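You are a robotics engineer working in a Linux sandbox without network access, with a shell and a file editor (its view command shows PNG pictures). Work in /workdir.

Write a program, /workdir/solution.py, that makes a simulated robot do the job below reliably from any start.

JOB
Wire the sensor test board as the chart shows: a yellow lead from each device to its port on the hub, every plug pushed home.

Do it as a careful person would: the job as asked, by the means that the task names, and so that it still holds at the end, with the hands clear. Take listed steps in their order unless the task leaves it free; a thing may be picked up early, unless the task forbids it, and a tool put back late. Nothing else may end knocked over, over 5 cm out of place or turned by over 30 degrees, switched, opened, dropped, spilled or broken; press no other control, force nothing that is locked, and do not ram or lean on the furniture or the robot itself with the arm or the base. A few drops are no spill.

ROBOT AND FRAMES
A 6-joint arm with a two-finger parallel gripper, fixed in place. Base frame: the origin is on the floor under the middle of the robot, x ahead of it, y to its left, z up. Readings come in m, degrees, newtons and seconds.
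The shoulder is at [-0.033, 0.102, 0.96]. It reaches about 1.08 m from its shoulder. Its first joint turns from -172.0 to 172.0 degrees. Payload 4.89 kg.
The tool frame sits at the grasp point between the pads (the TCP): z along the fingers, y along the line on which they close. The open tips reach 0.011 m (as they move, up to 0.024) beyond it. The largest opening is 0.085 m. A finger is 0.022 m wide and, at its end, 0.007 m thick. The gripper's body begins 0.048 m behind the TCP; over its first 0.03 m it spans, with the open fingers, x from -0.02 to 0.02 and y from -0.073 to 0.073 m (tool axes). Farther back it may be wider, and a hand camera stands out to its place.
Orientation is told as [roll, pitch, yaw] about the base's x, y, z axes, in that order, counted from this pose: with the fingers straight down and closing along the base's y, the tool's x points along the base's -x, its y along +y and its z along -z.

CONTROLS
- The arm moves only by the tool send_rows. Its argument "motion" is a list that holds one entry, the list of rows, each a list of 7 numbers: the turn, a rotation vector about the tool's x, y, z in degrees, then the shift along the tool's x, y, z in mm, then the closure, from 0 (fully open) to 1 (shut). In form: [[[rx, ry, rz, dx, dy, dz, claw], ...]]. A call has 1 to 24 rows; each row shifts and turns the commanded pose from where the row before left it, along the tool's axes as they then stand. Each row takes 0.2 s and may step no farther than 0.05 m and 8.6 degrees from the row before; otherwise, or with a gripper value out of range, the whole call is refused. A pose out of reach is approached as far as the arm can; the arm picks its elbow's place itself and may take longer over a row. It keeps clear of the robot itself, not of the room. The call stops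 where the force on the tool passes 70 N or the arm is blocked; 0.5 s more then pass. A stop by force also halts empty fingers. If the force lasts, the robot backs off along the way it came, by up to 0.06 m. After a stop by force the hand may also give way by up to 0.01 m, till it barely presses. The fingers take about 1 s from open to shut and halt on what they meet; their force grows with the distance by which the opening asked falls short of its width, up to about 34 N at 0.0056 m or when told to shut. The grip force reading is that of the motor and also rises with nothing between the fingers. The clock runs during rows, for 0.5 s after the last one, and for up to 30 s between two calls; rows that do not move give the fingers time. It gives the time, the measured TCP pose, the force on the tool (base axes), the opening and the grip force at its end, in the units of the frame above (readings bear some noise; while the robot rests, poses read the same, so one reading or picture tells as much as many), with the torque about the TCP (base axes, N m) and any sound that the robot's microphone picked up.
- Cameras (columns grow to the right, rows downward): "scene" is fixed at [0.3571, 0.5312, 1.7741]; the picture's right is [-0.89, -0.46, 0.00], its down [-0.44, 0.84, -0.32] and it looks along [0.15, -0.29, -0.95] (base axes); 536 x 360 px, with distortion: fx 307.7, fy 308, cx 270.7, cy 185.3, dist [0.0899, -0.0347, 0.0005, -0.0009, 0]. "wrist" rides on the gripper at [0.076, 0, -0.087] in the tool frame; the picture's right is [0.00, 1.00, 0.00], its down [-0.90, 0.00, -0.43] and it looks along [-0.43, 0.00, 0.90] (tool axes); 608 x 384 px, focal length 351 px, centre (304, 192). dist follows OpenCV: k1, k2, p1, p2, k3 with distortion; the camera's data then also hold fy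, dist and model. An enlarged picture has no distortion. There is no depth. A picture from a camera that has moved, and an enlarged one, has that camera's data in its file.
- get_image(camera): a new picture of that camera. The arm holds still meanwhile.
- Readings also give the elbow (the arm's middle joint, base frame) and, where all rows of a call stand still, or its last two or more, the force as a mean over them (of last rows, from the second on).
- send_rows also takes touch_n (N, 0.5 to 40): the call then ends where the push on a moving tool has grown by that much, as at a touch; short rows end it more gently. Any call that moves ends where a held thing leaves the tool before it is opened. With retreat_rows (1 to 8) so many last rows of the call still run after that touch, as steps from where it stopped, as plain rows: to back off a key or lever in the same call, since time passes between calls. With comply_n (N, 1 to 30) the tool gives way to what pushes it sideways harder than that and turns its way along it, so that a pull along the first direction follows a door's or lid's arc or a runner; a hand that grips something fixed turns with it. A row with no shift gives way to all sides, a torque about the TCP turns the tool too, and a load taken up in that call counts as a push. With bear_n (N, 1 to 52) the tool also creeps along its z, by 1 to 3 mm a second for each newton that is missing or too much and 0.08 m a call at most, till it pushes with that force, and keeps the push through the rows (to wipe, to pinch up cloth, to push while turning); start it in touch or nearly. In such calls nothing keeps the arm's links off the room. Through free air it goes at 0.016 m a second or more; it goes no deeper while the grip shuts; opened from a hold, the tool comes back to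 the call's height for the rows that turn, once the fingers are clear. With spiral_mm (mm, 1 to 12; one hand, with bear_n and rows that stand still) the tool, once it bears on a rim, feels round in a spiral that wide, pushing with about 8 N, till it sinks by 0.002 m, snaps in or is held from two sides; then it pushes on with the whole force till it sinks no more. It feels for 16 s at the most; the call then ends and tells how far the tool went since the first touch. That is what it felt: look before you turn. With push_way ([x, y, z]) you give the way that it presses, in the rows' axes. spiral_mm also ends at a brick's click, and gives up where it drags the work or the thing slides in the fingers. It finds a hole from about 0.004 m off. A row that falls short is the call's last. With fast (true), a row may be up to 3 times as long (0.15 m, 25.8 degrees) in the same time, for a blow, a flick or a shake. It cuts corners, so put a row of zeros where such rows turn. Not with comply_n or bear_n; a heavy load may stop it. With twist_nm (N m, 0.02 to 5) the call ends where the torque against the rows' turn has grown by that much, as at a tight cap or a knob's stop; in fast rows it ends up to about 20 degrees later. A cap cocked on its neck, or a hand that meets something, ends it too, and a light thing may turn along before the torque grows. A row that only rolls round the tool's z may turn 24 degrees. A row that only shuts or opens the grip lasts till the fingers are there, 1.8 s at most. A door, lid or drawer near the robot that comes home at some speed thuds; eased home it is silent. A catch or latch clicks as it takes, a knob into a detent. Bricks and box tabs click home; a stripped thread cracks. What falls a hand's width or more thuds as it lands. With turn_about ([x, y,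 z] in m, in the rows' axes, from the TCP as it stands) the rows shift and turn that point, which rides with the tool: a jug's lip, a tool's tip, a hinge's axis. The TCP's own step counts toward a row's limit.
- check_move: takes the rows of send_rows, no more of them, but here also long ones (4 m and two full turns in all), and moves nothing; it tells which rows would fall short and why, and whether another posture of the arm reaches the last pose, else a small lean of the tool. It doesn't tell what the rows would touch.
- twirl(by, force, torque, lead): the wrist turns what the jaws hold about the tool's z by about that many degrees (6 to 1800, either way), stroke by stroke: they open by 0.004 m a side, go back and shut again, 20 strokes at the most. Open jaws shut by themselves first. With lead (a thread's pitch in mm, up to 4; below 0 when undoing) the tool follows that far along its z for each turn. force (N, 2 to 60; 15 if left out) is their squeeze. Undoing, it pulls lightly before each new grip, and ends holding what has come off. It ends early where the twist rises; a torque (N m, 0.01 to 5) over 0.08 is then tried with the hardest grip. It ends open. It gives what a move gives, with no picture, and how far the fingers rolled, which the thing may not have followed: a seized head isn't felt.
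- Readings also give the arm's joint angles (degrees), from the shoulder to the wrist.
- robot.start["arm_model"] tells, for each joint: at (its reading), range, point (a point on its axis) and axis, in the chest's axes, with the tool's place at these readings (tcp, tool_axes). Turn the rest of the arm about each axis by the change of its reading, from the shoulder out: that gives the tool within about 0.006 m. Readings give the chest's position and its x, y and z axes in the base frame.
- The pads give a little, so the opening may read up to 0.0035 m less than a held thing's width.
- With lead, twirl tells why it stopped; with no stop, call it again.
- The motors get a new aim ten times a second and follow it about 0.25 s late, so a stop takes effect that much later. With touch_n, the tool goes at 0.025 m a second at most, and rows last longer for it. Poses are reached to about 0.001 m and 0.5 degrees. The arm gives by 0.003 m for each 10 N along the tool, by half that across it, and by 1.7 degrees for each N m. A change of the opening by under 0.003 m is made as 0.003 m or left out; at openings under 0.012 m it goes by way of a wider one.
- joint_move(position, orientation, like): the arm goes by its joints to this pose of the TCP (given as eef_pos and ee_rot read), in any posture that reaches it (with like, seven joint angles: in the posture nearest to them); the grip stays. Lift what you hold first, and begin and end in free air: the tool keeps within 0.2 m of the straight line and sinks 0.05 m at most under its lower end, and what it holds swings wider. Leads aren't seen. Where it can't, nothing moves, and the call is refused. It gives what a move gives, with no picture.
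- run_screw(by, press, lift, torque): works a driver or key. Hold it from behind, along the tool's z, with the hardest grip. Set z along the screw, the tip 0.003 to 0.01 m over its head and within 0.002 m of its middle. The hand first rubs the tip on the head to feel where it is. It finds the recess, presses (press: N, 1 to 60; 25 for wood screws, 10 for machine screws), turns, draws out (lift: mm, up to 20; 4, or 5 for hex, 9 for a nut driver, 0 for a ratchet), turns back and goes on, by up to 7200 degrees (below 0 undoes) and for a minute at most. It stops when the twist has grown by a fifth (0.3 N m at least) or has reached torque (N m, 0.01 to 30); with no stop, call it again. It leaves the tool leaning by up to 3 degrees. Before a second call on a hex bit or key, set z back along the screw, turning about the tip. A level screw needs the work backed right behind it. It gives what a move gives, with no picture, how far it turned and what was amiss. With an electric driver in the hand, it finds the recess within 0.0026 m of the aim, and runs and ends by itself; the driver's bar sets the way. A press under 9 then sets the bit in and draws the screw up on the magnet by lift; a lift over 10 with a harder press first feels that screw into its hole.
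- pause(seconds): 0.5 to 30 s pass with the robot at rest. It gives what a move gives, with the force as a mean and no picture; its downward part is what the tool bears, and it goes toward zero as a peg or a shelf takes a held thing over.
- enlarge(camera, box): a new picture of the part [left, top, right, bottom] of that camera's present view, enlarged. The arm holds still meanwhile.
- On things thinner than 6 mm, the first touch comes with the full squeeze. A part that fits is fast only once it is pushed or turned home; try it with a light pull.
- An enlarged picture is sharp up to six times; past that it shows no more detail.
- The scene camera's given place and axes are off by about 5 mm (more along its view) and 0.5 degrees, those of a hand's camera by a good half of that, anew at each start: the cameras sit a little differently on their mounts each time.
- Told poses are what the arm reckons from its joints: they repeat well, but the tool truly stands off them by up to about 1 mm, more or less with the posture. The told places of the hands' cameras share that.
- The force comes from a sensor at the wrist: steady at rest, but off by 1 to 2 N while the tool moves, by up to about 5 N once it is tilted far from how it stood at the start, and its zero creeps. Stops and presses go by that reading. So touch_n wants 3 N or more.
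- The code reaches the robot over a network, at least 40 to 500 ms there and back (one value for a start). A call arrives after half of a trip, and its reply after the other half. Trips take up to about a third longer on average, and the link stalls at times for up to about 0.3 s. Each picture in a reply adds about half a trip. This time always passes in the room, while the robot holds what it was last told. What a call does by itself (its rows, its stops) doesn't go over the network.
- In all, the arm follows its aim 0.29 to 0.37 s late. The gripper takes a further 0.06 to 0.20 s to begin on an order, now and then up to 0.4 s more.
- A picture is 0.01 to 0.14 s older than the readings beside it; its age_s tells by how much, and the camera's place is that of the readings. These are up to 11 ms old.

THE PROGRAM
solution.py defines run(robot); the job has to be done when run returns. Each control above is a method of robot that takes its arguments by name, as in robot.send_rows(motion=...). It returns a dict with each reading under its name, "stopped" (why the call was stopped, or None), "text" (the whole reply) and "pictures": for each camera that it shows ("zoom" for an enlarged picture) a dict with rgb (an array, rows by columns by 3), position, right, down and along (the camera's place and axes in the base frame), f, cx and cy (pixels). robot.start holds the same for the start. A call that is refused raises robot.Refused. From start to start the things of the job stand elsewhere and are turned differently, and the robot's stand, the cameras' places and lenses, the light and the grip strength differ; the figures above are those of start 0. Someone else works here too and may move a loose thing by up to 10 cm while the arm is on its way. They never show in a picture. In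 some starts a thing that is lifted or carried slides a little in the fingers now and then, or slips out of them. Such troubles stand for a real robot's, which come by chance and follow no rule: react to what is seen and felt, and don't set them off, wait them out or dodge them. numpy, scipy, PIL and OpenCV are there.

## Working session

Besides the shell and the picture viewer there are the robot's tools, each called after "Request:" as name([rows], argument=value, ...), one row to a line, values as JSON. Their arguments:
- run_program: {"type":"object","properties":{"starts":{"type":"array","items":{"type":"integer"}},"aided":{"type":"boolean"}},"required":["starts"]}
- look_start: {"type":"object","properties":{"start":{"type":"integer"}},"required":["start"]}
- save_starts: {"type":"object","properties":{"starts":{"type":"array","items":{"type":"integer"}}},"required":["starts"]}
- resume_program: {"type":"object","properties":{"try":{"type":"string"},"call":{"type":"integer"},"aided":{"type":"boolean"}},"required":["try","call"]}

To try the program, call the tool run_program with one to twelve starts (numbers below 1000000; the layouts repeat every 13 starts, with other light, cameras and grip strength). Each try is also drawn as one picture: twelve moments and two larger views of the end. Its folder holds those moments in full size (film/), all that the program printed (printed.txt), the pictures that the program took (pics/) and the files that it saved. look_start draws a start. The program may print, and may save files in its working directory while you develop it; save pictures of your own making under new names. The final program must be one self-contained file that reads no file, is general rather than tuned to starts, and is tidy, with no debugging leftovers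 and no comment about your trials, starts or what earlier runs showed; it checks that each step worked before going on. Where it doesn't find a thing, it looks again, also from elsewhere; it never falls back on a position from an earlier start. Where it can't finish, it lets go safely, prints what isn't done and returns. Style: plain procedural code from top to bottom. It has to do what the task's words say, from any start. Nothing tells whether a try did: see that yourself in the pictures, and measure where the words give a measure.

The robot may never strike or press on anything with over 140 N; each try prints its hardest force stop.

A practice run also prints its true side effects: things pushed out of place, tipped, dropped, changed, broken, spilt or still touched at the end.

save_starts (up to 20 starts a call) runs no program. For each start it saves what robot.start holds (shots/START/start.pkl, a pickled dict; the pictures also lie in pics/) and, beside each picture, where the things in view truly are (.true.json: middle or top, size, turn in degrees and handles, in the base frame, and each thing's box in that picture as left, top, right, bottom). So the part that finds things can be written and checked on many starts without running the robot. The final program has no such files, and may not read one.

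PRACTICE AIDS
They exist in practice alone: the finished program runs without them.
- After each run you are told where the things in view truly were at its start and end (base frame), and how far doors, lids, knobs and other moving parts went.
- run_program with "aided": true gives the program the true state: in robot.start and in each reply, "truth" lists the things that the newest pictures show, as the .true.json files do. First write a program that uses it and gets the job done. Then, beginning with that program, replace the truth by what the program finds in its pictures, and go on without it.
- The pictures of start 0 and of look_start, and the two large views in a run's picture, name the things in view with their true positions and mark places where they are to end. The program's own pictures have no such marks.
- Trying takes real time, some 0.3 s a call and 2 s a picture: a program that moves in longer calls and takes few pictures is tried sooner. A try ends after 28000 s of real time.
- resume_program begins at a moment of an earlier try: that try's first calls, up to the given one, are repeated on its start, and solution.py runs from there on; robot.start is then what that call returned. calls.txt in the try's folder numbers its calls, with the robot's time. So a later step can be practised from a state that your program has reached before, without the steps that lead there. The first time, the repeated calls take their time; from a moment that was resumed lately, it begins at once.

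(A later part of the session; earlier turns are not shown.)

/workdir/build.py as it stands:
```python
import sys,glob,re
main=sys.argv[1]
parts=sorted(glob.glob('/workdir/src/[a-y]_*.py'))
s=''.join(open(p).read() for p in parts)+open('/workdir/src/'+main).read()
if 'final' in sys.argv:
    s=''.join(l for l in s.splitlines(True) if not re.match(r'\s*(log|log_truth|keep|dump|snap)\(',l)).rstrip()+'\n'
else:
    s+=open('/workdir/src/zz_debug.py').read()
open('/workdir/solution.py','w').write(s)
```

View /workdir/v/m.png

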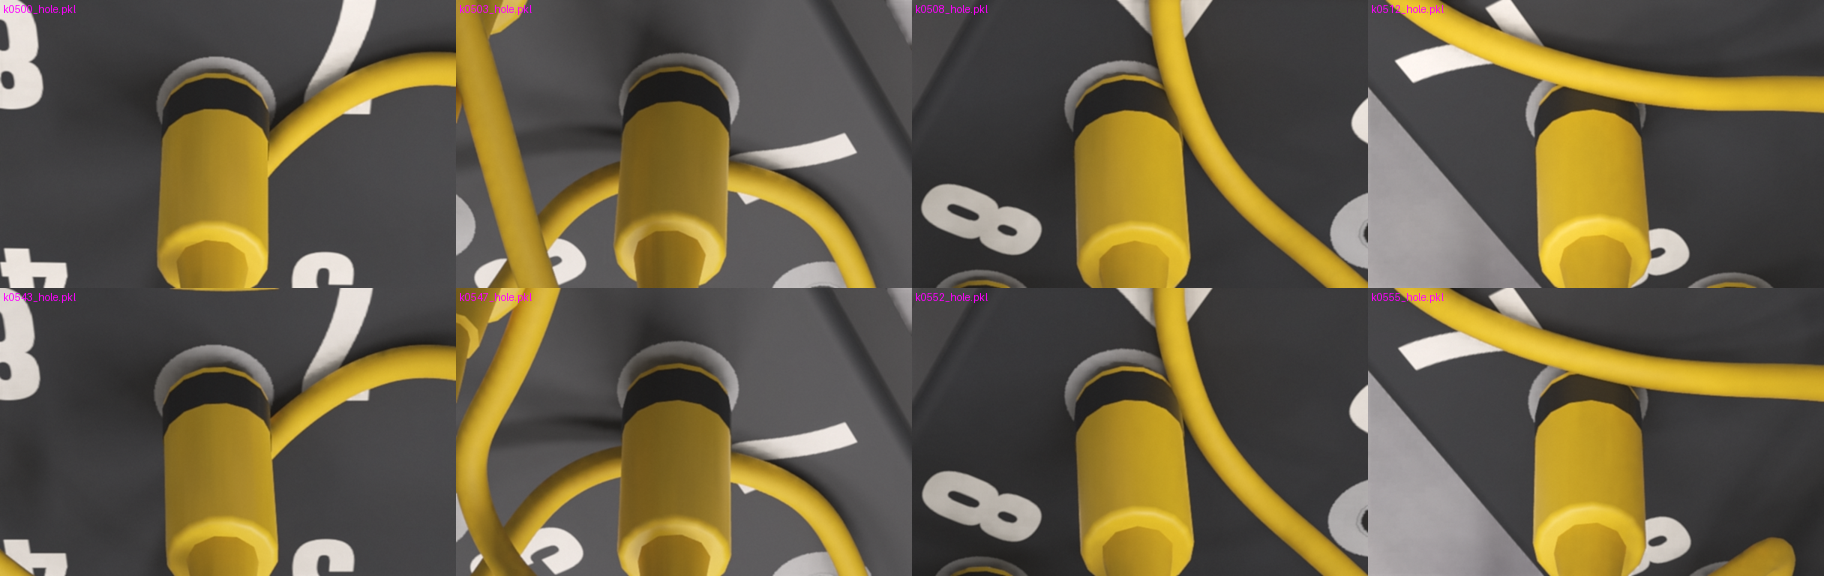

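```bash
cd /workdir; sed -n 40,94p src/z_heights.py; cat height.py | head -60; grep -h "HEIGHT\|TRUTH" runs/045*/log.txt | cut -c1-260 | head -60
```

```text
    log_truth()


    try:
        probe_heights()
    except (Trouble, robot.Refused) as trouble:
        log("PROBE STOPPED", trouble)


def height_views(tag):
    out = []
    for yaw, pitch in ((70, -25), (0, -22), (-70, -25)):
        travel(*vantage(S.origin, np.degrees(S.yaw) + yaw, pitch, 0.38)[0], headroom=0.2)
        for name in S.seated:
            v = look(socket_at(name) + 0.015 * UP, 0.09)
            v.rgb = v.rgb.astype(np.uint8)
            del v.yellow, v.black
            out.append((yaw, name, v))
    keep(tag, (out, S.robot.get_image(camera="scene").get("truth")))


def come_over(name, rise):
    at, axes = poses_for(socket_at(name) + SEAT * UP, -UP, upright(), range(0, 360, 10))
    cost = strain(at, axes, JAWS) + strain(at + 0.1 * UP, axes, JAWS).clip(0, 2)
    k = cost.argmin()
    travel(at[k] + HOVER * UP, axes[k], headroom=0.14)
    ok = glide([(at[k] + (rise + 0.003) * UP, axes[k])], step=0.005, touch_n=10)
    log("OVER", name, ok, S.reply["contact_force"])
    return ok


def probe_heights():
    rng = np.random.default_rng(int(S.origin[0] * 1e6))
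    names = [S.seated[k] for k in rng.choice(len(S.seated), 3, replace=False)]
    for name in names:
        if come_over(name, 0):
            grip_from_behind(name)
            if holding() and S.reply["grip_width"] < 0.0155:
                S.heard, z = "", S.at[2]
                for _ in range(8):
                    glide([(S.at + 0.0015 * UP, S.axes)], step=0.002)
                    if "pop" in S.heard:
                        break
                log("UNSEATED", name, S.heard, round((S.at[2] - z) * 1000, 1))
        release()
        withdraw()
    log_truth()
    height_views("heights")
    for name in names:
        if come_over(name, 0.027):
            grip_from_behind(name, 0.027)
            log("REPRESS", name, press(0.02, 28, -1), S.heard, np.round(S.at[2] - S.origin[2], 4))
        release()
        withdraw()
    log_truth()
import sys,glob,numpy as np,off,cv2
from multiprocessing import Pool
HUB={501:(.505,.31),502:(.505,.16),503:(.555,.26),504:(.605,.26),505:(.555,.21),506:(.555,.31),507:(.555,.21),508:(.705,.21),509:(.605,.31),510:(.655,.21),511:(.505,.31),512:(.605,.26)}
def one(s):
    m=off.load('/workdir/final_035.py'); S=m.S
    fs=sorted(glob.glob(f'runs/035_start{s}/pics/*_zoom.png'),key=lambda f:int(f.split('/')[-1].split('_')[0]))
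    S.origin=np.array([*HUB[s],0.7782]); S.yaw=0.0; S.table=0.74
    sight=[]
    for f in fs[1:9]:
        v=m.make_view(off.pic(f)); found=m.find_rings(v)
        if len(found)>=5: sight.append((v,found)); m.fit_board(sight)
    rings=[m.socket_at(p)+0.006*m.spin(a)[0] for p in m.PORTS for a in range(6)]
    white=np.nanmedian([m.sample(v.rgb,m.project(v,np.array(rings))) for v,_ in sight],axis=(0,1)); S.balance=white.mean()/white
    views=[m.make_view(off.pic(f)) for f in fs[-3:]]
    out={}
    zs=np.arange(-0.004,0.0101,0.0005)
    for name in m.SOCKETS:
        if name==4: continue
        c=m.socket_at(name)
        patches=[p for p in (m.patch_of(v,c+0.015*m.UP,0.0005) for v in views) if p]
        faces=c+(m.SEAT+zs)[:,None]*m.UP; ways=np.tile(-m.UP,(len(zs),1))
        sc=0
        for eye,rays,seen,black in patches:
            y,b,_=m.draw_plug(eye,rays,faces,ways,0.0007)
            near=np.linalg.norm(np.cross(rays,c+0.004*m.UP-eye),axis=1)<0.011
            sc=sc-(np.minimum((y-seen)**2,1)*near).sum(-1)
        out[name]=round(float(zs[np.argmax(sc)])*1000,1)
    return s,len(sight),out
if __name__=='__main__':
    with Pool(4) as p:
        for s,n,o in p.map(one,list(HUB)): print(s,n,' '.join(f'{k}:{v}' for k,v in o.items()))
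[1317] TRUTH [(0.792, 0), (0.792, 0), (0.792, 0), (0.792, 0), (0.792, 0), (0.792, 0), (0.792, 1), (0.792, 1), (0.792, 2), (0.793, 3)]
[1401] TRUTH [(0.792, 0), (0.792, 0), (0.792, 0), (0.792, 0), (0.792, 1), (0.792, 1), (0.792, 2), (0.792, 2), (0.793, 3), (0.793, 4)]
[1486] TRUTH [(0.792, 0), (0.792, 0), (0.792, 0), (0.792, 0), (0.792, 1), (0.792, 1), (0.792, 1), (0.792, 2), (0.793, 2), (0.793, 3)]
[1161] TRUTH [(0.792, 0), (0.792, 0), (0.792, 0), (0.792, 0), (0.792, 0), (0.792, 1), (0.792, 1), (0.792, 1), (0.792, 1), (0.792, 1)]
[1251] TRUTH [(0.792, 0), (0.792, 0), (0.792, 0), (0.792, 0), (0.792, 1), (0.792, 1), (0.792, 1), (0.792, 3), (0.793, 2), (0.793, 3)]
[1345] TRUTH [(0.792, 0), (0.792, 0), (0.792, 1), (0.792, 1), (0.792, 1), (0.792, 2), (0.792, 2), (0.793, 2), (0.793, 3)]
[1095] TRUTH [(0.792, 0), (0.792, 1), (0.792, 1), (0.792, 1), (0.792, 1), (0.792, 1), (0.792, 1), (0.793, 2), (0.793, 3), (0.793, 3)]
[1185] TRUTH [(0.792, 0), (0.792, 0), (0.792, 1), (0.792, 1), (0.792, 1), (0.792, 1), (0.792, 1), (0.793, 3), (0.793, 3), (0.793, 4)]
[1272] TRUTH [(0.792, 0), (0.792, 0), (0.792, 0), (0.792, 1), (0.792, 1), (0.792, 1), (0.792, 1), (0.793, 3), (0.793, 4)]
[1090] TRUTH [(0.792, 0), (0.792, 0), (0.792, 1), (0.792, 1), (0.792, 1), (0.792, 1), (0.792, 1), (0.792, 1), (0.792, 2), (0.792, 3)]
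[1184] TRUTH [(0.792, 0), (0.792, 0), (0.792, 0), (0.792, 1), (0.792, 1), (0.792, 1), (0.792, 1), (0.792, 2), (0.793, 2), (0.793, 4)]
[1283] TRUTH [(0.792, 0), (0.792, 0), (0.792, 1), (0.792, 1), (0.792, 1), (0.792, 1), (0.792, 1), (0.792, 1), (0.792, 2), (0.793, 2)]
[1144] TRUTH [(0.792, 0), (0.792, 0), (0.792, 0), (0.792, 0), (0.792, 0), (0.792, 0), (0.792, 1), (0.792, 1), (0.793, 2), (0.793, 3)]
[1246] TRUTH [(0.792, 0), (0.792, 0), (0.792, 0), (0.792, 0), (0.792, 1), (0.792, 1), (0.792, 1), (0.793, 2), (0.793, 2), (0.793, 4)]
[1362] TRUTH [(0.792, 0), (0.792, 0), (0.792, 0), (0.792, 0), (0.792, 0), (0.792, 1), (0.792, 1), (0.792, 1), (0.793, 1), (0.793, 2)]
[1016] TRUTH [(0.792, 0), (0.792, 1), (0.792, 1), (0.792, 1), (0.792, 1), (0.792, 1), (0.792, 3), (0.793, 2), (0.793, 2), (0.793, 3)]
[1100] TRUTH [(0.792, 0), (0.792, 1), (0.792, 1), (0.792, 1), (0.792, 2), (0.792, 3), (0.793, 2), (0.793, 2), (0.793, 2), (0.793, 3)]
[1179] TRUTH [(0.792, 0), (0.792, 0), (0.792, 0), (0.792, 1), (0.792, 2), (0.792, 2), (0.792, 3), (0.793, 4)]
[1025] TRUTH [(0.792, 0), (0.792, 0), (0.792, 0), (0.792, 0), (0.792, 1), (0.792, 1), (0.792, 1), (0.792, 1), (0.792, 1), (0.793, 2)]
[1107] TRUTH [(0.792, 0), (0.792, 0), (0.792, 1), (0.792, 1), (0.792, 1), (0.792, 1), (0.792, 1), (0.792, 1), (0.793, 0), (0.793, 2)]
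[1186] TRUTH [(0.792, 0), (0.792, 0), (0.792, 1), (0.792, 1), (0.792, 1), (0.792, 1), (0.792, 1), (0.792, 1), (0.792, 1), (0.793, 1)]
[2686] TRUTH [(0.792, 0), (0.792, 0), (0.792, 0), (0.792, 1), (0.792, 1), (0.792, 1), (0.793, 1), (0.793, 3), (0.793, 3), (0.793, 4)]
[2784] TRUTH [(0.792, 0), (0.792, 0), (0.792, 0), (0.792, 1), (0.792, 1), (0.792, 1), (0.793, 0), (0.793, 3), (0.793, 3), (0.793, 4)]
[2890] TRUTH [(0.792, 0), (0.792, 0), (0.792, 0), (0.792, 1), (0.792, 1), (0.792, 1), (0.792, 1), (0.792, 3), (0.793, 3), (0.793, 3)]
[1115] TRUTH [(0.792, 0), (0.792, 0), (0.792, 0), (0.792, 0), (0.792, 1), (0.792, 1), (0.792, 1), (0.792, 1), (0.792, 1), (0.793, 3)]
[1205] TRUTH [(0.792, 0), (0.792, 1), (0.792, 1), (0.792, 1), (0.792, 1), (0.792, 1), (0.792, 1), (0.792, 1), (0.793, 2), (0.793, 3)]
[1296] TRUTH [(0.792, 0), (0.792, 1), (0.792, 1), (0.792, 1), (0.792, 1), (0.792, 1), (0.792, 1), (0.792, 1), (0.792, 1), (0.793, 2)]
[1997] TRUTH [(0.792, 0), (0.792, 0), (0.792, 0), (0.792, 0), (0.792, 0), (0.792, 1), (0.792, 1), (0.792, 1), (0.792, 1), (0.793, 1)]
[2097] TRUTH [(0.792, 0), (0.792, 0), (0.792, 0), (0.792, 1), (0.792, 1), (0.792, 1), (0.792, 1), (0.792, 2), (0.793, 1), (0.793, 3)]
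[2204] TRUTH [(0.792, 0), (0.792, 0), (0.792, 0), (0.792, 1), (0.792, 1), (0.792, 1), (0.792, 1), (0.792, 1), (0.792, 1), (0.793, 1)]
[1382] TRUTH [(0.792, 0), (0.792, 0), (0.792, 1), (0.792, 1), (0.792, 1), (0.792, 1), (0.792, 1), (0.792, 1), (0.792, 1), (0.793, 3)]
[1479] TRUTH [(0.792, 0), (0.792, 0), (0.792, 0), (0.792, 1), (0.792, 1), (0.792, 1), (0.792, 1), (0.793, 2), (0.793, 3), (0.793, 3)]
[1568] TRUTH [(0.792, 0), (0.792, 0), (0.792, 0), (0.792, 1), (0.792, 1), (0.792, 1), (0.792, 1), (0.793, 3), (0.793, 4)]
[1379] TRUTH [(0.792, 0), (0.792, 0), (0.792, 0), (0.792, 0), (0.792, 1), (0.792, 1), (0.792, 1), (0.792, 1), (0.792, 1), (0.792, 2)]
[1475] TRUTH [(0.792, 0), (0.792, 0), (0.792, 1), (0.792, 1), (0.792, 1), (0.792, 1), (0.792, 1), (0.792, 1), (0.792, 1), (0.792, 2)]
[1585] TRUTH [(0.792, 0), (0.792, 0), (0.792, 1), (0.792, 1), (0.792, 1), (0.792, 1), (0.792, 2), (0.793, 1), (0.793, 2)]
```

```bash
cd /workdir && grep -h "UNSEATED\|REPRESS\|OVER\|PROBE" runs/045*/log.txt | cut -c1-120 | head -70; ls runs/045*/k*heights*
```

```text
[1324] OVER 5 True [-0.3, -0.4, 1.2]
[1335] UNSEATED 5  0.0
[1352] OVER NEST A True [-0.6, -0.6, 3.2]
[1362] UNSEATED NEST A  0.9
[1380] OVER CLAMP True [-0.3, 0.2, 0.6]
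[1390] UNSEATED CLAMP  -0.2
[1429] OVER 5 True [-0.1, 0.0, 0.1]
[1434] REPRESS 5 False  0.0575
[1449] OVER NEST A True [-0.2, 0.3, 0.2]
[1455] REPRESS NEST A False  0.0572
[1471] OVER CLAMP True [0.2, 0.2, 0.6]
[1476] REPRESS CLAMP False  0.057
[1169] OVER 6 True [0.7, 0.1, 1.0]
[1180] UNSEATED 6  0.0
[1198] OVER AIR True [-0.1, 0.0, 0.6]
[1209] UNSEATED AIR  0.0
[1228] OVER GATE True [-0.4, -0.4, 0.6]
[1240] UNSEATED GATE  0.2
[1282] OVER 6 True [0.2, 0.5, 2.6]
[1287] REPRESS 6 False  0.0575
[1305] OVER AIR True [0.3, -0.3, 0.5]
[1310] REPRESS AIR False  0.0579
[1330] OVER GATE True [0.2, -0.3, 0.6]
[1335] REPRESS GATE False  0.0573
[1104] OVER AIR True [-1.8, 0.5, 1.2]
[1115] UNSEATED AIR  0.2
[1134] OVER 8 True [-1.7, 0.2, 1.4]
[1145] UNSEATED 8  0.0
[1163] OVER NEST A True [-2.2, 0.0, 2.1]
[1174] UNSEATED NEST A  0.2
[1213] OVER AIR True [-1.3, 0.6, 0.9]
[1218] REPRESS AIR False  0.0586
[1235] OVER 8 True [-1.7, 0.3, 1.4]
[1240] REPRESS 8 False  0.0579
[1257] OVER NEST A True [-1.6, 0.5, 1.7]
[1262] REPRESS NEST A False  0.0563
[1098] OVER 2 True [-1.5, -0.7, 2.8]
[1110] UNSEATED 2  2.2
[1130] OVER 1 True [-0.5, -0.6, 0.5]
[1141] UNSEATED 1  0.0
[1161] OVER NEST A True [-0.6, -1.2, 2.7]
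[1173] UNSEATED NEST A  2.6
[1218] OVER 2 True [-0.9, -0.9, 0.9]
[1224] REPRESS 2 False  0.0604
[1243] OVER 1 True [-0.7, -1.1, 0.8]
[1248] REPRESS 1 False  0.0583
[1266] OVER NEST A True [-1.0, -0.8, 0.7]
[1272] REPRESS NEST A False  0.0587
[1153] OVER 6 True [0.2, -0.6, 0.1]
[1166] UNSEATED 6  0.2
[1187] OVER CLAMP True [0.4, -1.2, 0.6]
[1200] UNSEATED CLAMP  0.2
[1220] OVER NEST B True [1.1, -1.3, 0.9]
[1234] UNSEATED NEST B  0.1
[1294] OVER 6 True [0.3, -1.0, 0.8]
[1300] REPRESS 6 False  0.0575
[1318] OVER CLAMP True [0.0, -1.5, 0.0]
[1324] REPRESS CLAMP False  0.0569
[1342] OVER NEST B True [0.9, -1.3, 0.8]
[1348] REPRESS NEST B False  0.0576
[1024] OVER NEST A True [-0.6, -1.3, 2.4]
[1034] UNSEATED NEST A  0.7
[1053] OVER 2 True [-0.3, -0.2, 1.4]
[1063] UNSEATED 2  2.4
[1079] OVER 8 True [-0.4, -0.4, 0.3]
[1090] UNSEATED 8  0.0
[1122] OVER NEST A True [0.1, 0.3, -0.2]
[1128] REPRESS NEST A False  0.059
[1143] OVER 2 True [-0.2, -0.2, 0.2]
[1149] REPRESS 2 False  0.058
runs/045_start8000/k1420_heights.pkl
runs/045_start8001/k1273_heights.pkl
runs/045_start8002/k1203_heights.pkl
runs/045_start8004/k1207_heights.pkl
runs/045_start8005/k1279_heights.pkl
runs/045_start8009/k1115_heights.pkl
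runs/045_start8013/k1124_heights.pkl
runs/045_start8014/k2811_heights.pkl
runs/045_start8017/k1226_heights.pkl
runs/045_start8027/k2122_heights.pkl
runs/045_start8030/k1498_heights.pkl
runs/045_start8043/k1505_heights.pkl
```

```bash
cd /workdir; ls; ls src; wc -l src/*.py; diff -r src_v7 src | head -200
```

```text
__pycache__
amb.py
audit.py
build.py
ck.py
dbg.py
endpics.py
final_035.py
final_047.py
harness.py
height.py
hold.py
holes.py
kept.py
lib.py
mont.py
off.py
pics
probe_cross.py
probe_lift.py
pt.py
res.pkl
runs
sb.sh
scans
scans.log
scans.py
shots
showcross.py
showscans.py
sm.py
solution.py
src
src_v1
src_v2
src_v3
src_v4
src_v5
src_v6
src_v7
start0
struggle.py
t.py
t1.py
t10.py
t11.py
t12.py
t13.py
t14.py
t15.py
t16.py
t17.py
t18.py
t19.py
t2.py
t20.py
t3.py
t30.py
t4.py
t5.py
t6.py
t7.py
t8.py
t9.py
tr.py
tri.py
unused.py
v
where.py
a_base.py
b_move.py
b_plan.py
c_see.py
d_plug.py
e_plan.py
f_grip.py
g_job.py
z_drop.py
z_heights.py
z_main.py
z_probe.py
z_push.py
z_res.py
z_test1.py
z_test2.py
z_test3.py
zz_debug.py
   84 src/a_base.py
   47 src/b_move.py
  148 src/b_plan.py
  251 src/c_see.py
  156 src/d_plug.py
  198 src/e_plan.py
  419 src/f_grip.py
  193 src/g_job.py
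   61 src/z_drop.py
   94 src/z_heights.py
   42 src/z_main.py
    9 src/z_probe.py
   16 src/z_push.py
   33 src/z_res.py
   25 src/z_test1.py
   22 src/z_test2.py
   23 src/z_test3.py
   40 src/zz_debug.py
 1861 total
diff -r src_v7/a_base.py src/a_base.py
21c21
< PLATE_HEIGHT = 0.004
---
> PLATE_HEIGHT = 0.006
diff -r src_v7/f_grip.py src/f_grip.py
34a35
>         S.shunned.append(plug.middle)
339a341
>     width = 0.013 if any(np.linalg.norm(p.middle - plug.middle) < 0.03 for p in others) else JAWS
345c347
<         if all(np.isfinite(strain(place, axes, JAWS, others, 0.001)) for place in (at, at + shift + 0.005 * UP)):
---
>         if all(np.isfinite(strain(place, axes, width, others, 0.001)) for place in (at, at + shift + 0.005 * UP)):
347a350
>             set_grip(width)
395c398
<     for _ in range(4):
---
>     for count in range(S.attempt, S.attempt + 4):
400c403,404
<         if pose is None:
---
>         moved = drag_aside(plug, others) if pose is None and count % 2 == 0 else None
>         if pose is None and moved is None:
404c408,409
<         moved = put_down(places) if pose else drag_aside(plug, others)
---
>             moved = put_down(places)
>         moved = moved or drag_aside(plug, others)
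Only in src: z_push.py
diff -r src_v7/z_res.py src/z_res.py
25c25
<     TRIES = 1
---
>     TRIES = 3
```

```bash
cd /workdir; python3 build.py z_main.py final; python3 unused.py; cp solution.py final_056.py; cp -r src src_v8; wc solution.py; sed -n 1,520p solution.py
```

```text
unused top ['run']
shadows glide {'n'}
shadows read_chart {'n'}
shadows insertions {'n'}
shadows measure_hold {'n'}
S write only set() S read only set()
long lines []
 1494  9414 69378 solution.py
"""Wire the sensor test board: one yellow lead from each device to its port on the hub."""
from contextlib import suppress
from itertools import combinations, product
from types import SimpleNamespace

import cv2
import numpy as np
from scipy import ndimage
from scipy.optimize import least_squares, linear_sum_assignment
from scipy.spatial.transform import Rotation

UP = np.array([0.0, 0.0, 1.0])

# The board, in its own frame: x to the back, y to the left, origin amid the hub at socket level.
PORTS = {n + 1: (0.022 if n < 4 else -0.022, 0.066 - 0.044 * (n % 4)) for n in range(8)}
DEVICES = {"NEST A": (0.09, 0.135), "NEST B": (0.09, 0.045), "BELT": (0.09, -0.045),
           "READY": (0.09, -0.135), "AIR": (-0.09, 0.11), "GATE": (-0.09, 0.0),
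           "CLAMP": (-0.09, -0.11)}
SOCKETS = {**PORTS, **DEVICES}
SOCKET_HEIGHT, SEAT = 0.0382, -0.0012
PLATE_HEIGHT = 0.006

# The chart: its size, its lean, the hub drawing on it and the colours that stand for the devices.
CHART_SIZE = (0.42, 0.30)
CHART_LEAN = np.radians(30)
DRAWING_AT = (0.139, 0.138)
DRAWING_SIZE = (0.129, 0.078)
COLOURS = {"NEST A": (0.25, 0.48, 0.92), "NEST B": (1.05, 0.58, 0.2), "BELT": (0.98, 0.25, 0.28),
           "READY": (0.27, 0.76, 0.4), "AIR": (0.66, 0.68, 0.72), "GATE": (1.08, 1.08, 1.08),
           "CLAMP": (0.56, 0.31, 0.76), None: (0.28, 0.28, 0.3)}

# A plug, along its axis from the face that meets the socket, and how far its cord lets it go from the other one.
PIN, BAND, BODY, TAIL = 0.009, (0.0025, 0.0071), 0.0273, 0.039
RADIUS = 0.0071
STROKE = 0.003
EDGES = (0.0022, 0.0082, 0.028)
DIPS = np.radians([-50, -25, 0, 25, 50, 70, 89])
REACH = 0.305

# The hand.
LENS = np.array([0.0765, 0.0, -0.0868])
LENS_AXES = np.array([[0, 1, 0], [-0.9028, 0, -0.4301], [-0.4301, 0, 0.9028]]).T
FINGER_TIP, FINGER_HALF = 0.0235, 0.011
PICTURE = (608, 384)
JAWS = 0.026
HOVER = 0.085
TRIES = 10

S = SimpleNamespace()


class Trouble(Exception):
    """A step did not work."""


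# ---------------------------------------------------------------- geometry

def unit(v):
    v = np.asarray(v, float)
    return v / np.maximum(np.linalg.norm(v, axis=-1, keepdims=True), 1e-12)


def spin(angle):
    c, s = np.cos(angle), np.sin(angle)
    return np.array([[c, -s, 0], [s, c, 0], [0, 0, 1]])


def attitude(yaw, pitch, roll=0.0):
    """Tool axes as columns; a positive pitch lifts the camera's side of the hand."""
    return Rotation.from_euler("xyz", [roll, pitch, yaw], degrees=True).as_matrix() * [-1, 1, -1]


def on_board(x, y, z=0.0):
    return S.origin + spin(S.yaw) @ [x, y, z]


def to_board(points):
    return (np.asarray(points) - S.origin) @ spin(S.yaw)


def socket_at(name):
    return on_board(*SOCKETS[name])


# ---------------------------------------------------------------- moving

def note(reply):
    """Take over the readings of a reply, and keep what was heard."""
    S.reply = reply
    S.at = np.array(reply["eef_pos"], float)
    roll, pitch, yaw = reply["ee_rot"]
    S.axes = attitude(yaw, pitch, roll)
    S.heard += str(reply.get("heard") or "")
    S.popped |= "pop" in str(reply.get("heard"))
    S.halt = reply["stopped"] or ("out of reach" if "out of reach" in reply["text"] else "")
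    if S.halt:
        S.aim = (S.at, S.axes)


def glide(poses, step=0.035, turn=8.0, **options):
    """Go through the poses on straight lines; tells whether the end was reached."""
    rows = []
    at, axes = S.aim
    for goal, goal_axes in poses:
        twist = Rotation.from_matrix(axes.T @ goal_axes).as_rotvec()
        n = int(np.ceil(max(np.linalg.norm(goal - at) / step, np.degrees(np.linalg.norm(twist)) / turn, 1e-6)))
        for k in range(n):
            now = axes @ Rotation.from_rotvec(twist * k / n).as_matrix()
            rows.append([float(v) for v in (*np.degrees(twist / n), *((goal - at) @ now * 1000 / n), S.claw)])
        at, axes = goal, goal_axes
    calls = -(-len(rows) // 24)
    for part in np.array_split(np.array(rows), calls):
        note(S.robot.send_rows(motion=[part.tolist()], **options))
        if S.halt:
            return False
    S.aim = (at, axes)
    return True


def set_grip(width):
    """Open or shut the fingers to a width."""
    S.claw = float(np.clip(1 - width / 0.085, 0, 1))
    note(S.robot.send_rows(motion=[[[0, 0, 0, 0, 0, 0, S.claw]]]))


def holding():
    return S.claw == 1 and 0.009 < S.reply["grip_width"] < 0.0175


# ---------------------------------------------------------------- keeping clear

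def dot(a, b):
    return np.sum(a * b, axis=-1)


def arm_at(at, axes):
    """For tool poses: balls along the wrist and forearm, the wrist's roll, and whether the arm gets there."""
    base = S.chest + [0.06, 0, 0]
    z = axes[..., 2]
    wrist = at - 0.242 * z - base
    radius = np.maximum(np.hypot(wrist[..., 0], wrist[..., 1]), 0.135)
    swing = np.arctan2(wrist[..., 1], wrist[..., 0]) - np.arcsin(0.134 / radius)
    ahead = np.stack([np.cos(swing), np.sin(swing), 0 * swing], -1)
    left = np.cross(UP, ahead)
    link = unit(np.cross(z, left))
    knuckle = wrist - 0.1 * link
    reach = np.hypot(dot(knuckle, ahead), knuckle[..., 2])
    bend = np.arccos(np.clip((reach ** 2 - 0.425 ** 2 - 0.392 ** 2) / (2 * 0.425 * 0.392), -1, 1))
    lean = np.arctan2(dot(knuckle, ahead), knuckle[..., 2])
    lean = lean - np.arctan2(0.392 * np.sin(bend), 0.425 + 0.392 * np.cos(bend))
    elbow = 0.425 * (np.sin(lean)[..., None] * ahead + np.cos(lean)[..., None] * UP)
    end = knuckle - 0.127 * left
    roll = np.degrees(np.arctan2(dot(np.cross(axes[..., 0], link), z), -dot(link, axes[..., 0])))
    fits = (reach < 0.806) & (reach > 0.22) & (radius > 0.24) & (np.abs(dot(z, left)) < 0.95) & (np.abs(roll) < 168)
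    balls = [wrist - 0.015 * z, (wrist + knuckle) / 2, knuckle - 0.015 * link, (knuckle + end) / 2, end - 0.015 * left]
    balls += [end + (elbow - end) * t for t in (0.15, 0.3, 0.45, 0.6)]
    return np.stack(balls, -2) + base, roll, fits


def hand_balls(width):
    """The hand as balls (x, y, z, radius) in the tool frame; the finger tips come first."""
    half = width / 2
    balls = [(x, side * (half + y), FINGER_TIP - 0.002, 0.002)
             for x in (-0.009, 0, 0.009) for y in (0.002, 0.005) for side in (-1, 1)]
    balls += [(x, side * (half + y), z, r) for side in (-1, 1) for x in (-0.006, 0.006)
              for y, z, r in ((0.005, 0.011, 0.006), (0.007, 0.0, 0.008), (0.008, -0.012, 0.009))]
    balls += [(0, side * y, z, r) for side in (-1, 1)
              for y, z, r in ((half + 0.012, -0.025, 0.016), (0.038, -0.042, 0.02),
                              (0.052, -0.06, 0.021), (0.02, -0.06, 0.024))]
    balls += [(0, 0, z, 0.045) for z in (-0.1, -0.135, -0.17, -0.205)]
    balls += [(-0.046, y, z, 0.016) for y in (-0.01, 0.01) for z in (-0.085, -0.11)]
    return np.array(balls + [(0.079, 0, -0.094, 0.024), (0.052, 0, -0.105, 0.012)])


def box_distance(points, centre, half):
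    over = np.abs(points - centre) - half
    return np.linalg.norm(np.maximum(over, 0), axis=-1) + np.minimum(over.max(-1), 0)


def rod_distance(points, one, other):
    along = np.clip(dot(points - one, other - one) / dot(other - one, other - one), 0, 1)
    return np.linalg.norm(points - one - along[..., None] * (other - one), axis=-1)


def room_at(points, plugs=()):
    """Distance of points from the table, the board, the chart and the plugs."""
    if S.origin is None:
        return points[..., 2] - S.table - 0.1
    local = to_board(points)
    low = -SOCKET_HEIGHT
    gaps = [local[..., 2] - low, box_distance(local, (0, 0, low), (0.14, 0.19, PLATE_HEIGHT)),
            box_distance(local, (0, 0, low), (0.046, 0.097, -low)),
            box_distance(local, (0.135, 0, low), (0.003, 0.172, 0.052))]
    gaps += [box_distance(local, (x, y - 0.009, low), (0.016, 0.025, -low)) for x, y in DEVICES.values()]
    gaps += [rod_distance(points, socket_at(name), socket_at(name) + (TAIL + 0.005) * UP) - RADIUS for name in S.seated]
    gaps += [rod_distance(points, p.face - RADIUS * p.way, p.face - (BODY - 0.003) * p.way) - RADIUS for p in plugs]
    if S.chart:
        corner, yaw = S.chart
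        up, right = chart_axes(yaw)
        frame = np.array([up, right, np.cross(up, right)]).T
        half = np.array([CHART_SIZE[1], CHART_SIZE[0], 0.2]) / 2
        gaps.append(box_distance((points - corner) @ frame, half, half) - 0.015)
    return np.min(gaps, axis=0)


def body_points(at, axes, width):
    """Middles and radii of all balls of the hand and the arm, and whether the arm gets there."""
    hand = hand_balls(width)
    arm, _, fits = arm_at(at, axes)
    points = np.concatenate([at[..., None, :] + hand[:, :3] @ np.swapaxes(axes, -1, -2), arm], -2)
    return points, np.concatenate([hand[:, 3], np.full(arm.shape[-2], 0.058)]), fits


def strain(at, axes, width, plugs=(), slack=0.0):
    """How tight tool poses are: small in the open, infinite where something would be hit or out of reach."""
    points, radii, fits = body_points(at, axes, width)
    gaps = room_at(points, plugs) - radii
    cost = np.exp(-np.maximum(gaps[..., 24:].min(-1), 0) / 0.012)
    return np.where(fits & (gaps[..., :12].min(-1) > -slack) & (gaps[..., 12:].min(-1) > 0), cost, np.inf)


def angles_of(axes, at):
    """Yaw, pitch and roll of a pose, the yaw counted the way that the wrist can go."""
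    roll, pitch, yaw = Rotation.from_matrix(axes * [-1, 1, -1]).as_euler("xyz", degrees=True)
    wrist = at - 0.242 * axes[:, 2] - S.chest
    middle = np.degrees(np.arctan2(wrist[1], wrist[0])) - 12 - arm_at(at, axes)[1]
    return np.array([middle + (yaw - middle + 180) % 360 - 180, pitch, roll])


def route(goal, headroom):
    """Poses from here to a goal: up, across with all parts at headroom over the table, and down."""
    (at, axes), (goal_at, goal_axes) = S.aim, goal
    first, last = angles_of(axes, at), angles_of(goal_axes, goal_at)
    count = int(max(np.abs(last - first).max() / 7.0, np.linalg.norm(goal_at - at) / 0.04)) + 2
    share = np.linspace(0, 1, count)[:, None]
    turns = np.array([attitude(*angles) for angles in first + share * (last - first)])
    places = at + share * (goal_at - at)
    width = 0.085 * (1 - S.claw)
    for _ in range(12):
        points, radii, _ = body_points(places, turns, width)
        lack = np.maximum(S.table + headroom - (points[..., 2] - radii).min(-1), 0)
        tight = (room_at(points) - radii).min(-1) < 0.012
        lack = np.maximum(lack, 0.03 * ndimage.maximum_filter1d(tight, 3))
        far = np.linalg.norm(points[:, -7] - S.chest - [0.06, 0, 0], axis=1) > 0.8
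        if lack.max() < 1e-4 and not far.any():
            break
        places = places + lack[:, None] * UP - 0.015 * far[:, None] * unit((points[:, -7] - S.chest) * [1, 1, 0])
    return [(at + min(places[0, 2] - at[2], 0.06) * UP, axes), *zip(places, turns), goal]


def travel(at, axes, headroom=0.15):
    """Go to a pose through free air."""
    for _ in range(3):
        arrived = glide(route((at, axes), headroom), step=0.03 if S.held else 0.045)
        if S.held and not holding():
            raise Trouble("the plug slipped out of the fingers")
        if arrived:
            return
        if "out of reach" in S.halt:
            glide([(S.at + 0.04 * unit((S.chest - S.at) * [1, 1, 0]), S.axes)])
        elif "left the tool" not in S.halt:
            break
    raise Trouble("the arm was stopped on its way")


def vantage(target, yaw, pitch, distance, row=130, shifts=(0.0,)):
    """Free poses to look from, as near to the asked ones as the arm and the room allow."""
    changes = sorted(product((0, 20, -20, 40, -40, 65, -65, 90, -90, 135, -135), (0, 12, -12, 25), (1, 0.85, 1.2)),
                     key=lambda c: abs(c[0]) + 2.5 * abs(c[1]) + 150 * abs(c[2] - 1))
    for turn, tilt, scale in changes:
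        at, axes = viewpoint(target, yaw + turn, pitch + tilt, distance * scale, row)
        places = at + np.array(shifts)[:, None] * axes[:, 1]
        if strain(places, np.array([axes] * len(places)), 0.085 * (1 - S.claw)).max() < 0.1:
            return [(place, axes) for place in places]
    raise Trouble("there is no free place to look from")


# ---------------------------------------------------------------- pictures

def mounted(view, mount):
    """Place and axes of the camera of a picture, with the mount's error taken out."""
    return view.told_at + view.told_axes @ mount[:3], view.told_axes @ Rotation.from_rotvec(mount[3:]).as_matrix()


def make_view(picture):
    axes = np.array([picture["right"], picture["down"], picture["along"]], float).T
    view = SimpleNamespace(rgb=np.asarray(picture["rgb"], np.float32), f=float(picture["f"]),
                           centre=np.array([picture["cx"], picture["cy"]], float),
                           told_at=np.array(picture["position"], float),
                           told_axes=Rotation.from_matrix(axes).as_matrix())
    view.at, view.axes = mounted(view, S.mount)
    view.tool_axes = view.told_axes @ LENS_AXES.T
    view.tool_at = view.told_at - view.tool_axes @ LENS
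    view.yellow = yellow_of(view.rgb)
    view.black = black_of(view.rgb, view.yellow)
    return view


def look(target=None, span=None):
    """A picture from the hand; with a target, enlarged to show about span metres around it."""
    box = [0, 0, *PICTURE]
    if target is not None:
        at, axes = lens_pose(S.at, S.axes)
        q = (target - at) @ axes
        size = np.array(PICTURE) * np.clip(S.focal * span / q[2] / PICTURE[0], 1 / 6, 1)
        corner = np.clip(S.focal * q[:2] / q[2] + (PICTURE - size) / 2, 0, PICTURE - size)
        box = [int(round(v)) for v in (*corner, *(corner + size))]
    view = make_view(S.robot.enlarge(camera="wrist", box=box)["pictures"]["zoom"])
    S.aim = (view.tool_at, view.tool_axes)
    return view


def lens_pose(at, axes):
    own = axes @ LENS_AXES
    return at + axes @ LENS + own @ S.mount[:3], own


def viewpoint(target, yaw, pitch, distance, row=130):
    """The tool pose from which the target shows in the middle column at the given row."""
    axes = attitude(yaw, pitch)
    sight = lens_pose(np.zeros(3), axes)[1] @ unit([0, row - PICTURE[1] / 2, S.focal])
    return target - distance * sight - axes @ LENS, axes


def project(view, points):
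    q = (points - view.at) @ view.axes
    return view.centre + view.f * q[..., :2] / np.maximum(q[..., 2:], 1e-3)


def sight_line(view, pixels):
    q = (np.asarray(pixels, float) - view.centre) / view.f
    return unit(np.concatenate([q, np.ones_like(q[..., :1])], -1) @ view.axes.T)


def sample(image, pixels, outside=np.nan):
    """Values of a picture at pixel positions of any shape."""
    flat = np.asarray(pixels, np.float32).reshape(-1, 2) - 0.5
    grid = np.resize(flat, (-(-len(flat) // 1024), 1024, 2))
    values = cv2.remap(image, grid, None, cv2.INTER_LINEAR, borderMode=cv2.BORDER_CONSTANT,
                       borderValue=(outside,) * 4)
    return values.reshape(-1, *image.shape[2:])[:len(flat)].reshape(*np.shape(pixels)[:-1], *image.shape[2:])


def plane_grid(centre, along, across, half, step):
    """Points of a plane: rows go along, columns go across."""
    a, b = (np.arange(-round(h / step), round(h / step) + 1) * step for h in half)
    return centre + a[:, None, None] * along + b[None, :, None] * across


def flatten(view, image, grid):
    values = sample(image, project(view, grid))
    missing = np.isnan(values)
    return np.where(missing, 0 if missing.all() else np.nanmean(values), values).astype(np.float32)


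def best_match(image, pattern):
    """Likeness and place (row, column) of the pattern's middle in the image."""
    rows, cols = np.indices(image.shape)
    never_flat = (image + 4.0 * ((rows + cols) % 2)).astype(np.float32)
    scores = cv2.matchTemplate(never_flat, pattern.astype(np.float32), cv2.TM_CCOEFF_NORMED)
    row, col = np.unravel_index(scores.argmax(), scores.shape)
    return float(scores[row, col]), (row + pattern.shape[0] // 2, col + pattern.shape[1] // 2)


# ---------------------------------------------------------------- the board and the chart

def ring_pattern(distance, soft):
    return np.clip((0.0083 - distance) / soft + 0.5, 0, 1) * np.clip((distance - 0.0032) / soft + 0.5, 0, 1)


def hub_pattern(step):
    """The hub's top: a light ring and a digit for each port."""
    grid = plane_grid(np.zeros(3), np.eye(3)[0], np.eye(3)[1], (0.039, 0.087), step)
    pattern = np.zeros(grid.shape[:2])
    for port in PORTS.values():
        pattern += ring_pattern(np.linalg.norm(grid[..., :2] - port, axis=-1), step)
        pattern += 0.6 * np.all(np.abs(grid[..., :2] - port - [-0.008, 0.017]) < [0.009, 0.005], axis=-1)
    return pattern


def match_hub(view, near, half, step, heights, yaws):
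    """The best place, height and turn of the hub in a picture, with its likeness."""
    grey = cv2.GaussianBlur(view.rgb.mean(2), (0, 0), 0.7)
    pattern = cv2.GaussianBlur(hub_pattern(step), (0, 0), 0.6)
    best = (0.0, near, 0.0)
    for height in heights:
        centre = view.at + (near - view.at) * (height - view.at[2]) / (near[2] - view.at[2])
        for yaw in yaws:
            grid = plane_grid(centre, spin(yaw)[:, 0], spin(yaw)[:, 1], half, step)
            score, place = best_match(flatten(view, grey, grid), pattern)
            if score > best[0]:
                best = (score, grid[place], yaw)
    return best


def find_rings(view):
    """Pixels of the hub's ports in a picture."""
    grey = view.rgb.mean(2)
    step = 0.0002
    patch = plane_grid(np.zeros(3), np.eye(3)[0], np.eye(3)[1], (0.011, 0.011), step)
    pattern = ring_pattern(np.linalg.norm(patch, axis=-1), 0.0008)
    found = {}
    for port in PORTS:
        grid = plane_grid(socket_at(port), np.eye(3)[0], np.eye(3)[1], (0.021, 0.021), step)
        score, place = best_match(flatten(view, grey, grid), pattern)
        if score > 0.7:
            found[port] = project(view, grid[place])
    return found


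def fit_board(sightings):
    """Fit the board's pose and the camera's mount to the ports as seen from several sides."""
    def misses(x):
        out = [x[4:7] / 0.003, x[7:10] / 0.006, x[10:] / 0.0004]
        for k, (view, found) in enumerate(sightings):
            at, axes = mounted(view, x[4:10])
            points = np.array([(*PORTS[p], 0) for p in found]) @ spin(x[3]).T + x[:3]
            q = (points - at - x[10 + 3 * k:13 + 3 * k]) @ axes
            seen = (np.array(list(found.values())) - view.centre) / view.f
            out.append((q[:, :2] - seen * q[:, 2:]).ravel() / 0.00015)
        return np.concatenate(out)

    first = np.concatenate([S.origin, [S.yaw], S.mount, np.zeros(3 * len(sightings))])
    x = least_squares(misses, first, loss="soft_l1", f_scale=2.0, x_scale=0.001).x
    S.origin, S.yaw, S.mount = x[:3], x[3], x[4:10]
    S.table = S.origin[2] - SOCKET_HEIGHT


def spot_board(near):
    """Look down on a place; if the hub shows there, take its pose from that picture."""
    travel(*vantage(near, np.degrees(np.arctan2(near[1], near[0])) / 2, 5, 0.6)[0])
    view = look()
    score, place, yaw = match_hub(view, near, (0.36, 0.5), 0.004, near[2] + np.arange(-0.06, 0.07, 0.03),
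                                  np.radians(np.arange(-180, 180, 5)))
    if score < 0.55:
        return None
    close = look(place, 0.36)
    score, S.origin, S.yaw = match_hub(close, place, (0.075, 0.125), 0.0015,
                                       place[2] + np.arange(-0.09, 0.1, 0.015),
                                       yaw + np.radians(np.arange(-6, 7, 2)))
    found = find_rings(close)
    return (close, found) if len(found) >= 6 else None


def survey_board():
    """Find the board, then measure it and the camera's mount from several sides."""
    scene = S.robot.start["pictures"]["scene"]
    level = S.chest[2] - 0.18
    at, along = np.array(scene["position"]), np.array(scene["along"])
    aimed = at + along * (level - at[2]) / along[2]
    places = [aimed] + [[0.6 * np.cos(a), 0.6 * np.sin(a), level] for a in np.radians([20, -20, 55, -55])]
    for place in places:
        sighting = spot_board(np.array(place))
        if sighting:
            break
    else:
        raise Trouble("the board was not found")
    sightings = [sighting]
    fit_board(sightings)
    for yaw, pitch in ((0, 22), (80, 5), (70, -25), (0, -20), (-70, -25), (-80, 5)):
        travel(*vantage(S.origin, np.degrees(S.yaw) + yaw, pitch, 0.33)[0])
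        view = look(S.origin, 0.3)
        found = find_rings(view)
        if len(found) >= 5:
            sightings.append((view, found))
            fit_board(sightings)
    if len(sightings) < 4:
        raise Trouble("the hub could not be measured")
    rings = [socket_at(port) + 0.006 * spin(angle)[0] for port in PORTS for angle in range(6)]
    white = np.nanmedian([sample(view.rgb, project(view, np.array(rings))) for view, _ in sightings], axis=(0, 1))
    S.balance = white.mean() / white


def chart_axes(yaw):
    """The chart's upward and rightward directions."""
    return spin(yaw) @ [np.sin(CHART_LEAN), 0, np.cos(CHART_LEAN)], spin(yaw) @ [0, -1, 0]


def match_drawing(view, near, half, step, yaws):
    """The best place and turn of the chart's hub drawing in a picture, with its likeness."""
    grey = cv2.GaussianBlur(view.rgb.mean(2), (0, 0), 0.7)
    grid = plane_grid(np.zeros(3), np.eye(3)[0], np.eye(3)[1], np.array(DRAWING_SIZE[::-1]) / 2 + 0.015, step)
    pattern = 1.0 * np.any(np.abs(grid[..., :2]) > np.array(DRAWING_SIZE[::-1]) / 2, axis=-1)
    for port in PORTS:
        pattern += 0.55 * (np.linalg.norm(grid[..., :2] - disc_at(port), axis=-1) < 0.0138)
    best = (0.0, near, 0.0)
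    for depth in np.arange(-4, 5) * step * 8:
        for yaw in yaws:
            grid = plane_grid(near + depth * unit(near - view.at), *chart_axes(yaw), half, step)
            score, place = best_match(flatten(view, grey, grid), pattern)
            if score > best[0]:
                best = (score, grid[place], yaw)
    return best


def disc_at(port):
    return np.array(PORTS[port]) * [0.0187 / 0.022, -0.03 / 0.044]


def read_chart():
    """Find the chart and read each device's port from the colours in its hub drawing."""
    height = S.table + 0.003 + DRAWING_AT[1] * np.cos(CHART_LEAN)
    for side, pitch in ((0.03, -25), (0.2, -30), (-0.15, -30), (0.03, -15)):
        near = on_board(0.31, side, height - S.origin[2])
        travel(*vantage(near, np.degrees(S.yaw), pitch, 0.5, 150)[0])
        score, place, yaw = match_drawing(look(), near, (0.2, 0.32), 0.003, S.yaw + np.radians(np.arange(-30, 31, 6)))
        if score < 0.6:
            continue
        view = look(place, 0.25)
        score, place, yaw = match_drawing(view, place, (0.07, 0.095), 0.001, yaw + np.radians(np.arange(-8, 9, 2)))
        up, right = chart_axes(yaw)

        def colour(spots):
            return np.nanmedian(sample(view.rgb, project(view, place + np.array(spots) @ [up, right])), axis=0)

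        paper = colour([(a, b) for a in (-0.048, 0.048) for b in np.linspace(-0.06, 0.06, 9)])
        beside_digit = [(a, b) for a in (-0.003, 0, 0.003) for b in (-0.0102, -0.009, 0.009, 0.0102)]
        seen = np.array([colour(disc_at(port) + beside_digit) / paper for port in PORTS])
        cost = np.linalg.norm(seen[:, None] - np.array(list(COLOURS.values())), axis=2)
        ports, names = linear_sum_assignment(np.nan_to_num(cost, nan=9.0))
```

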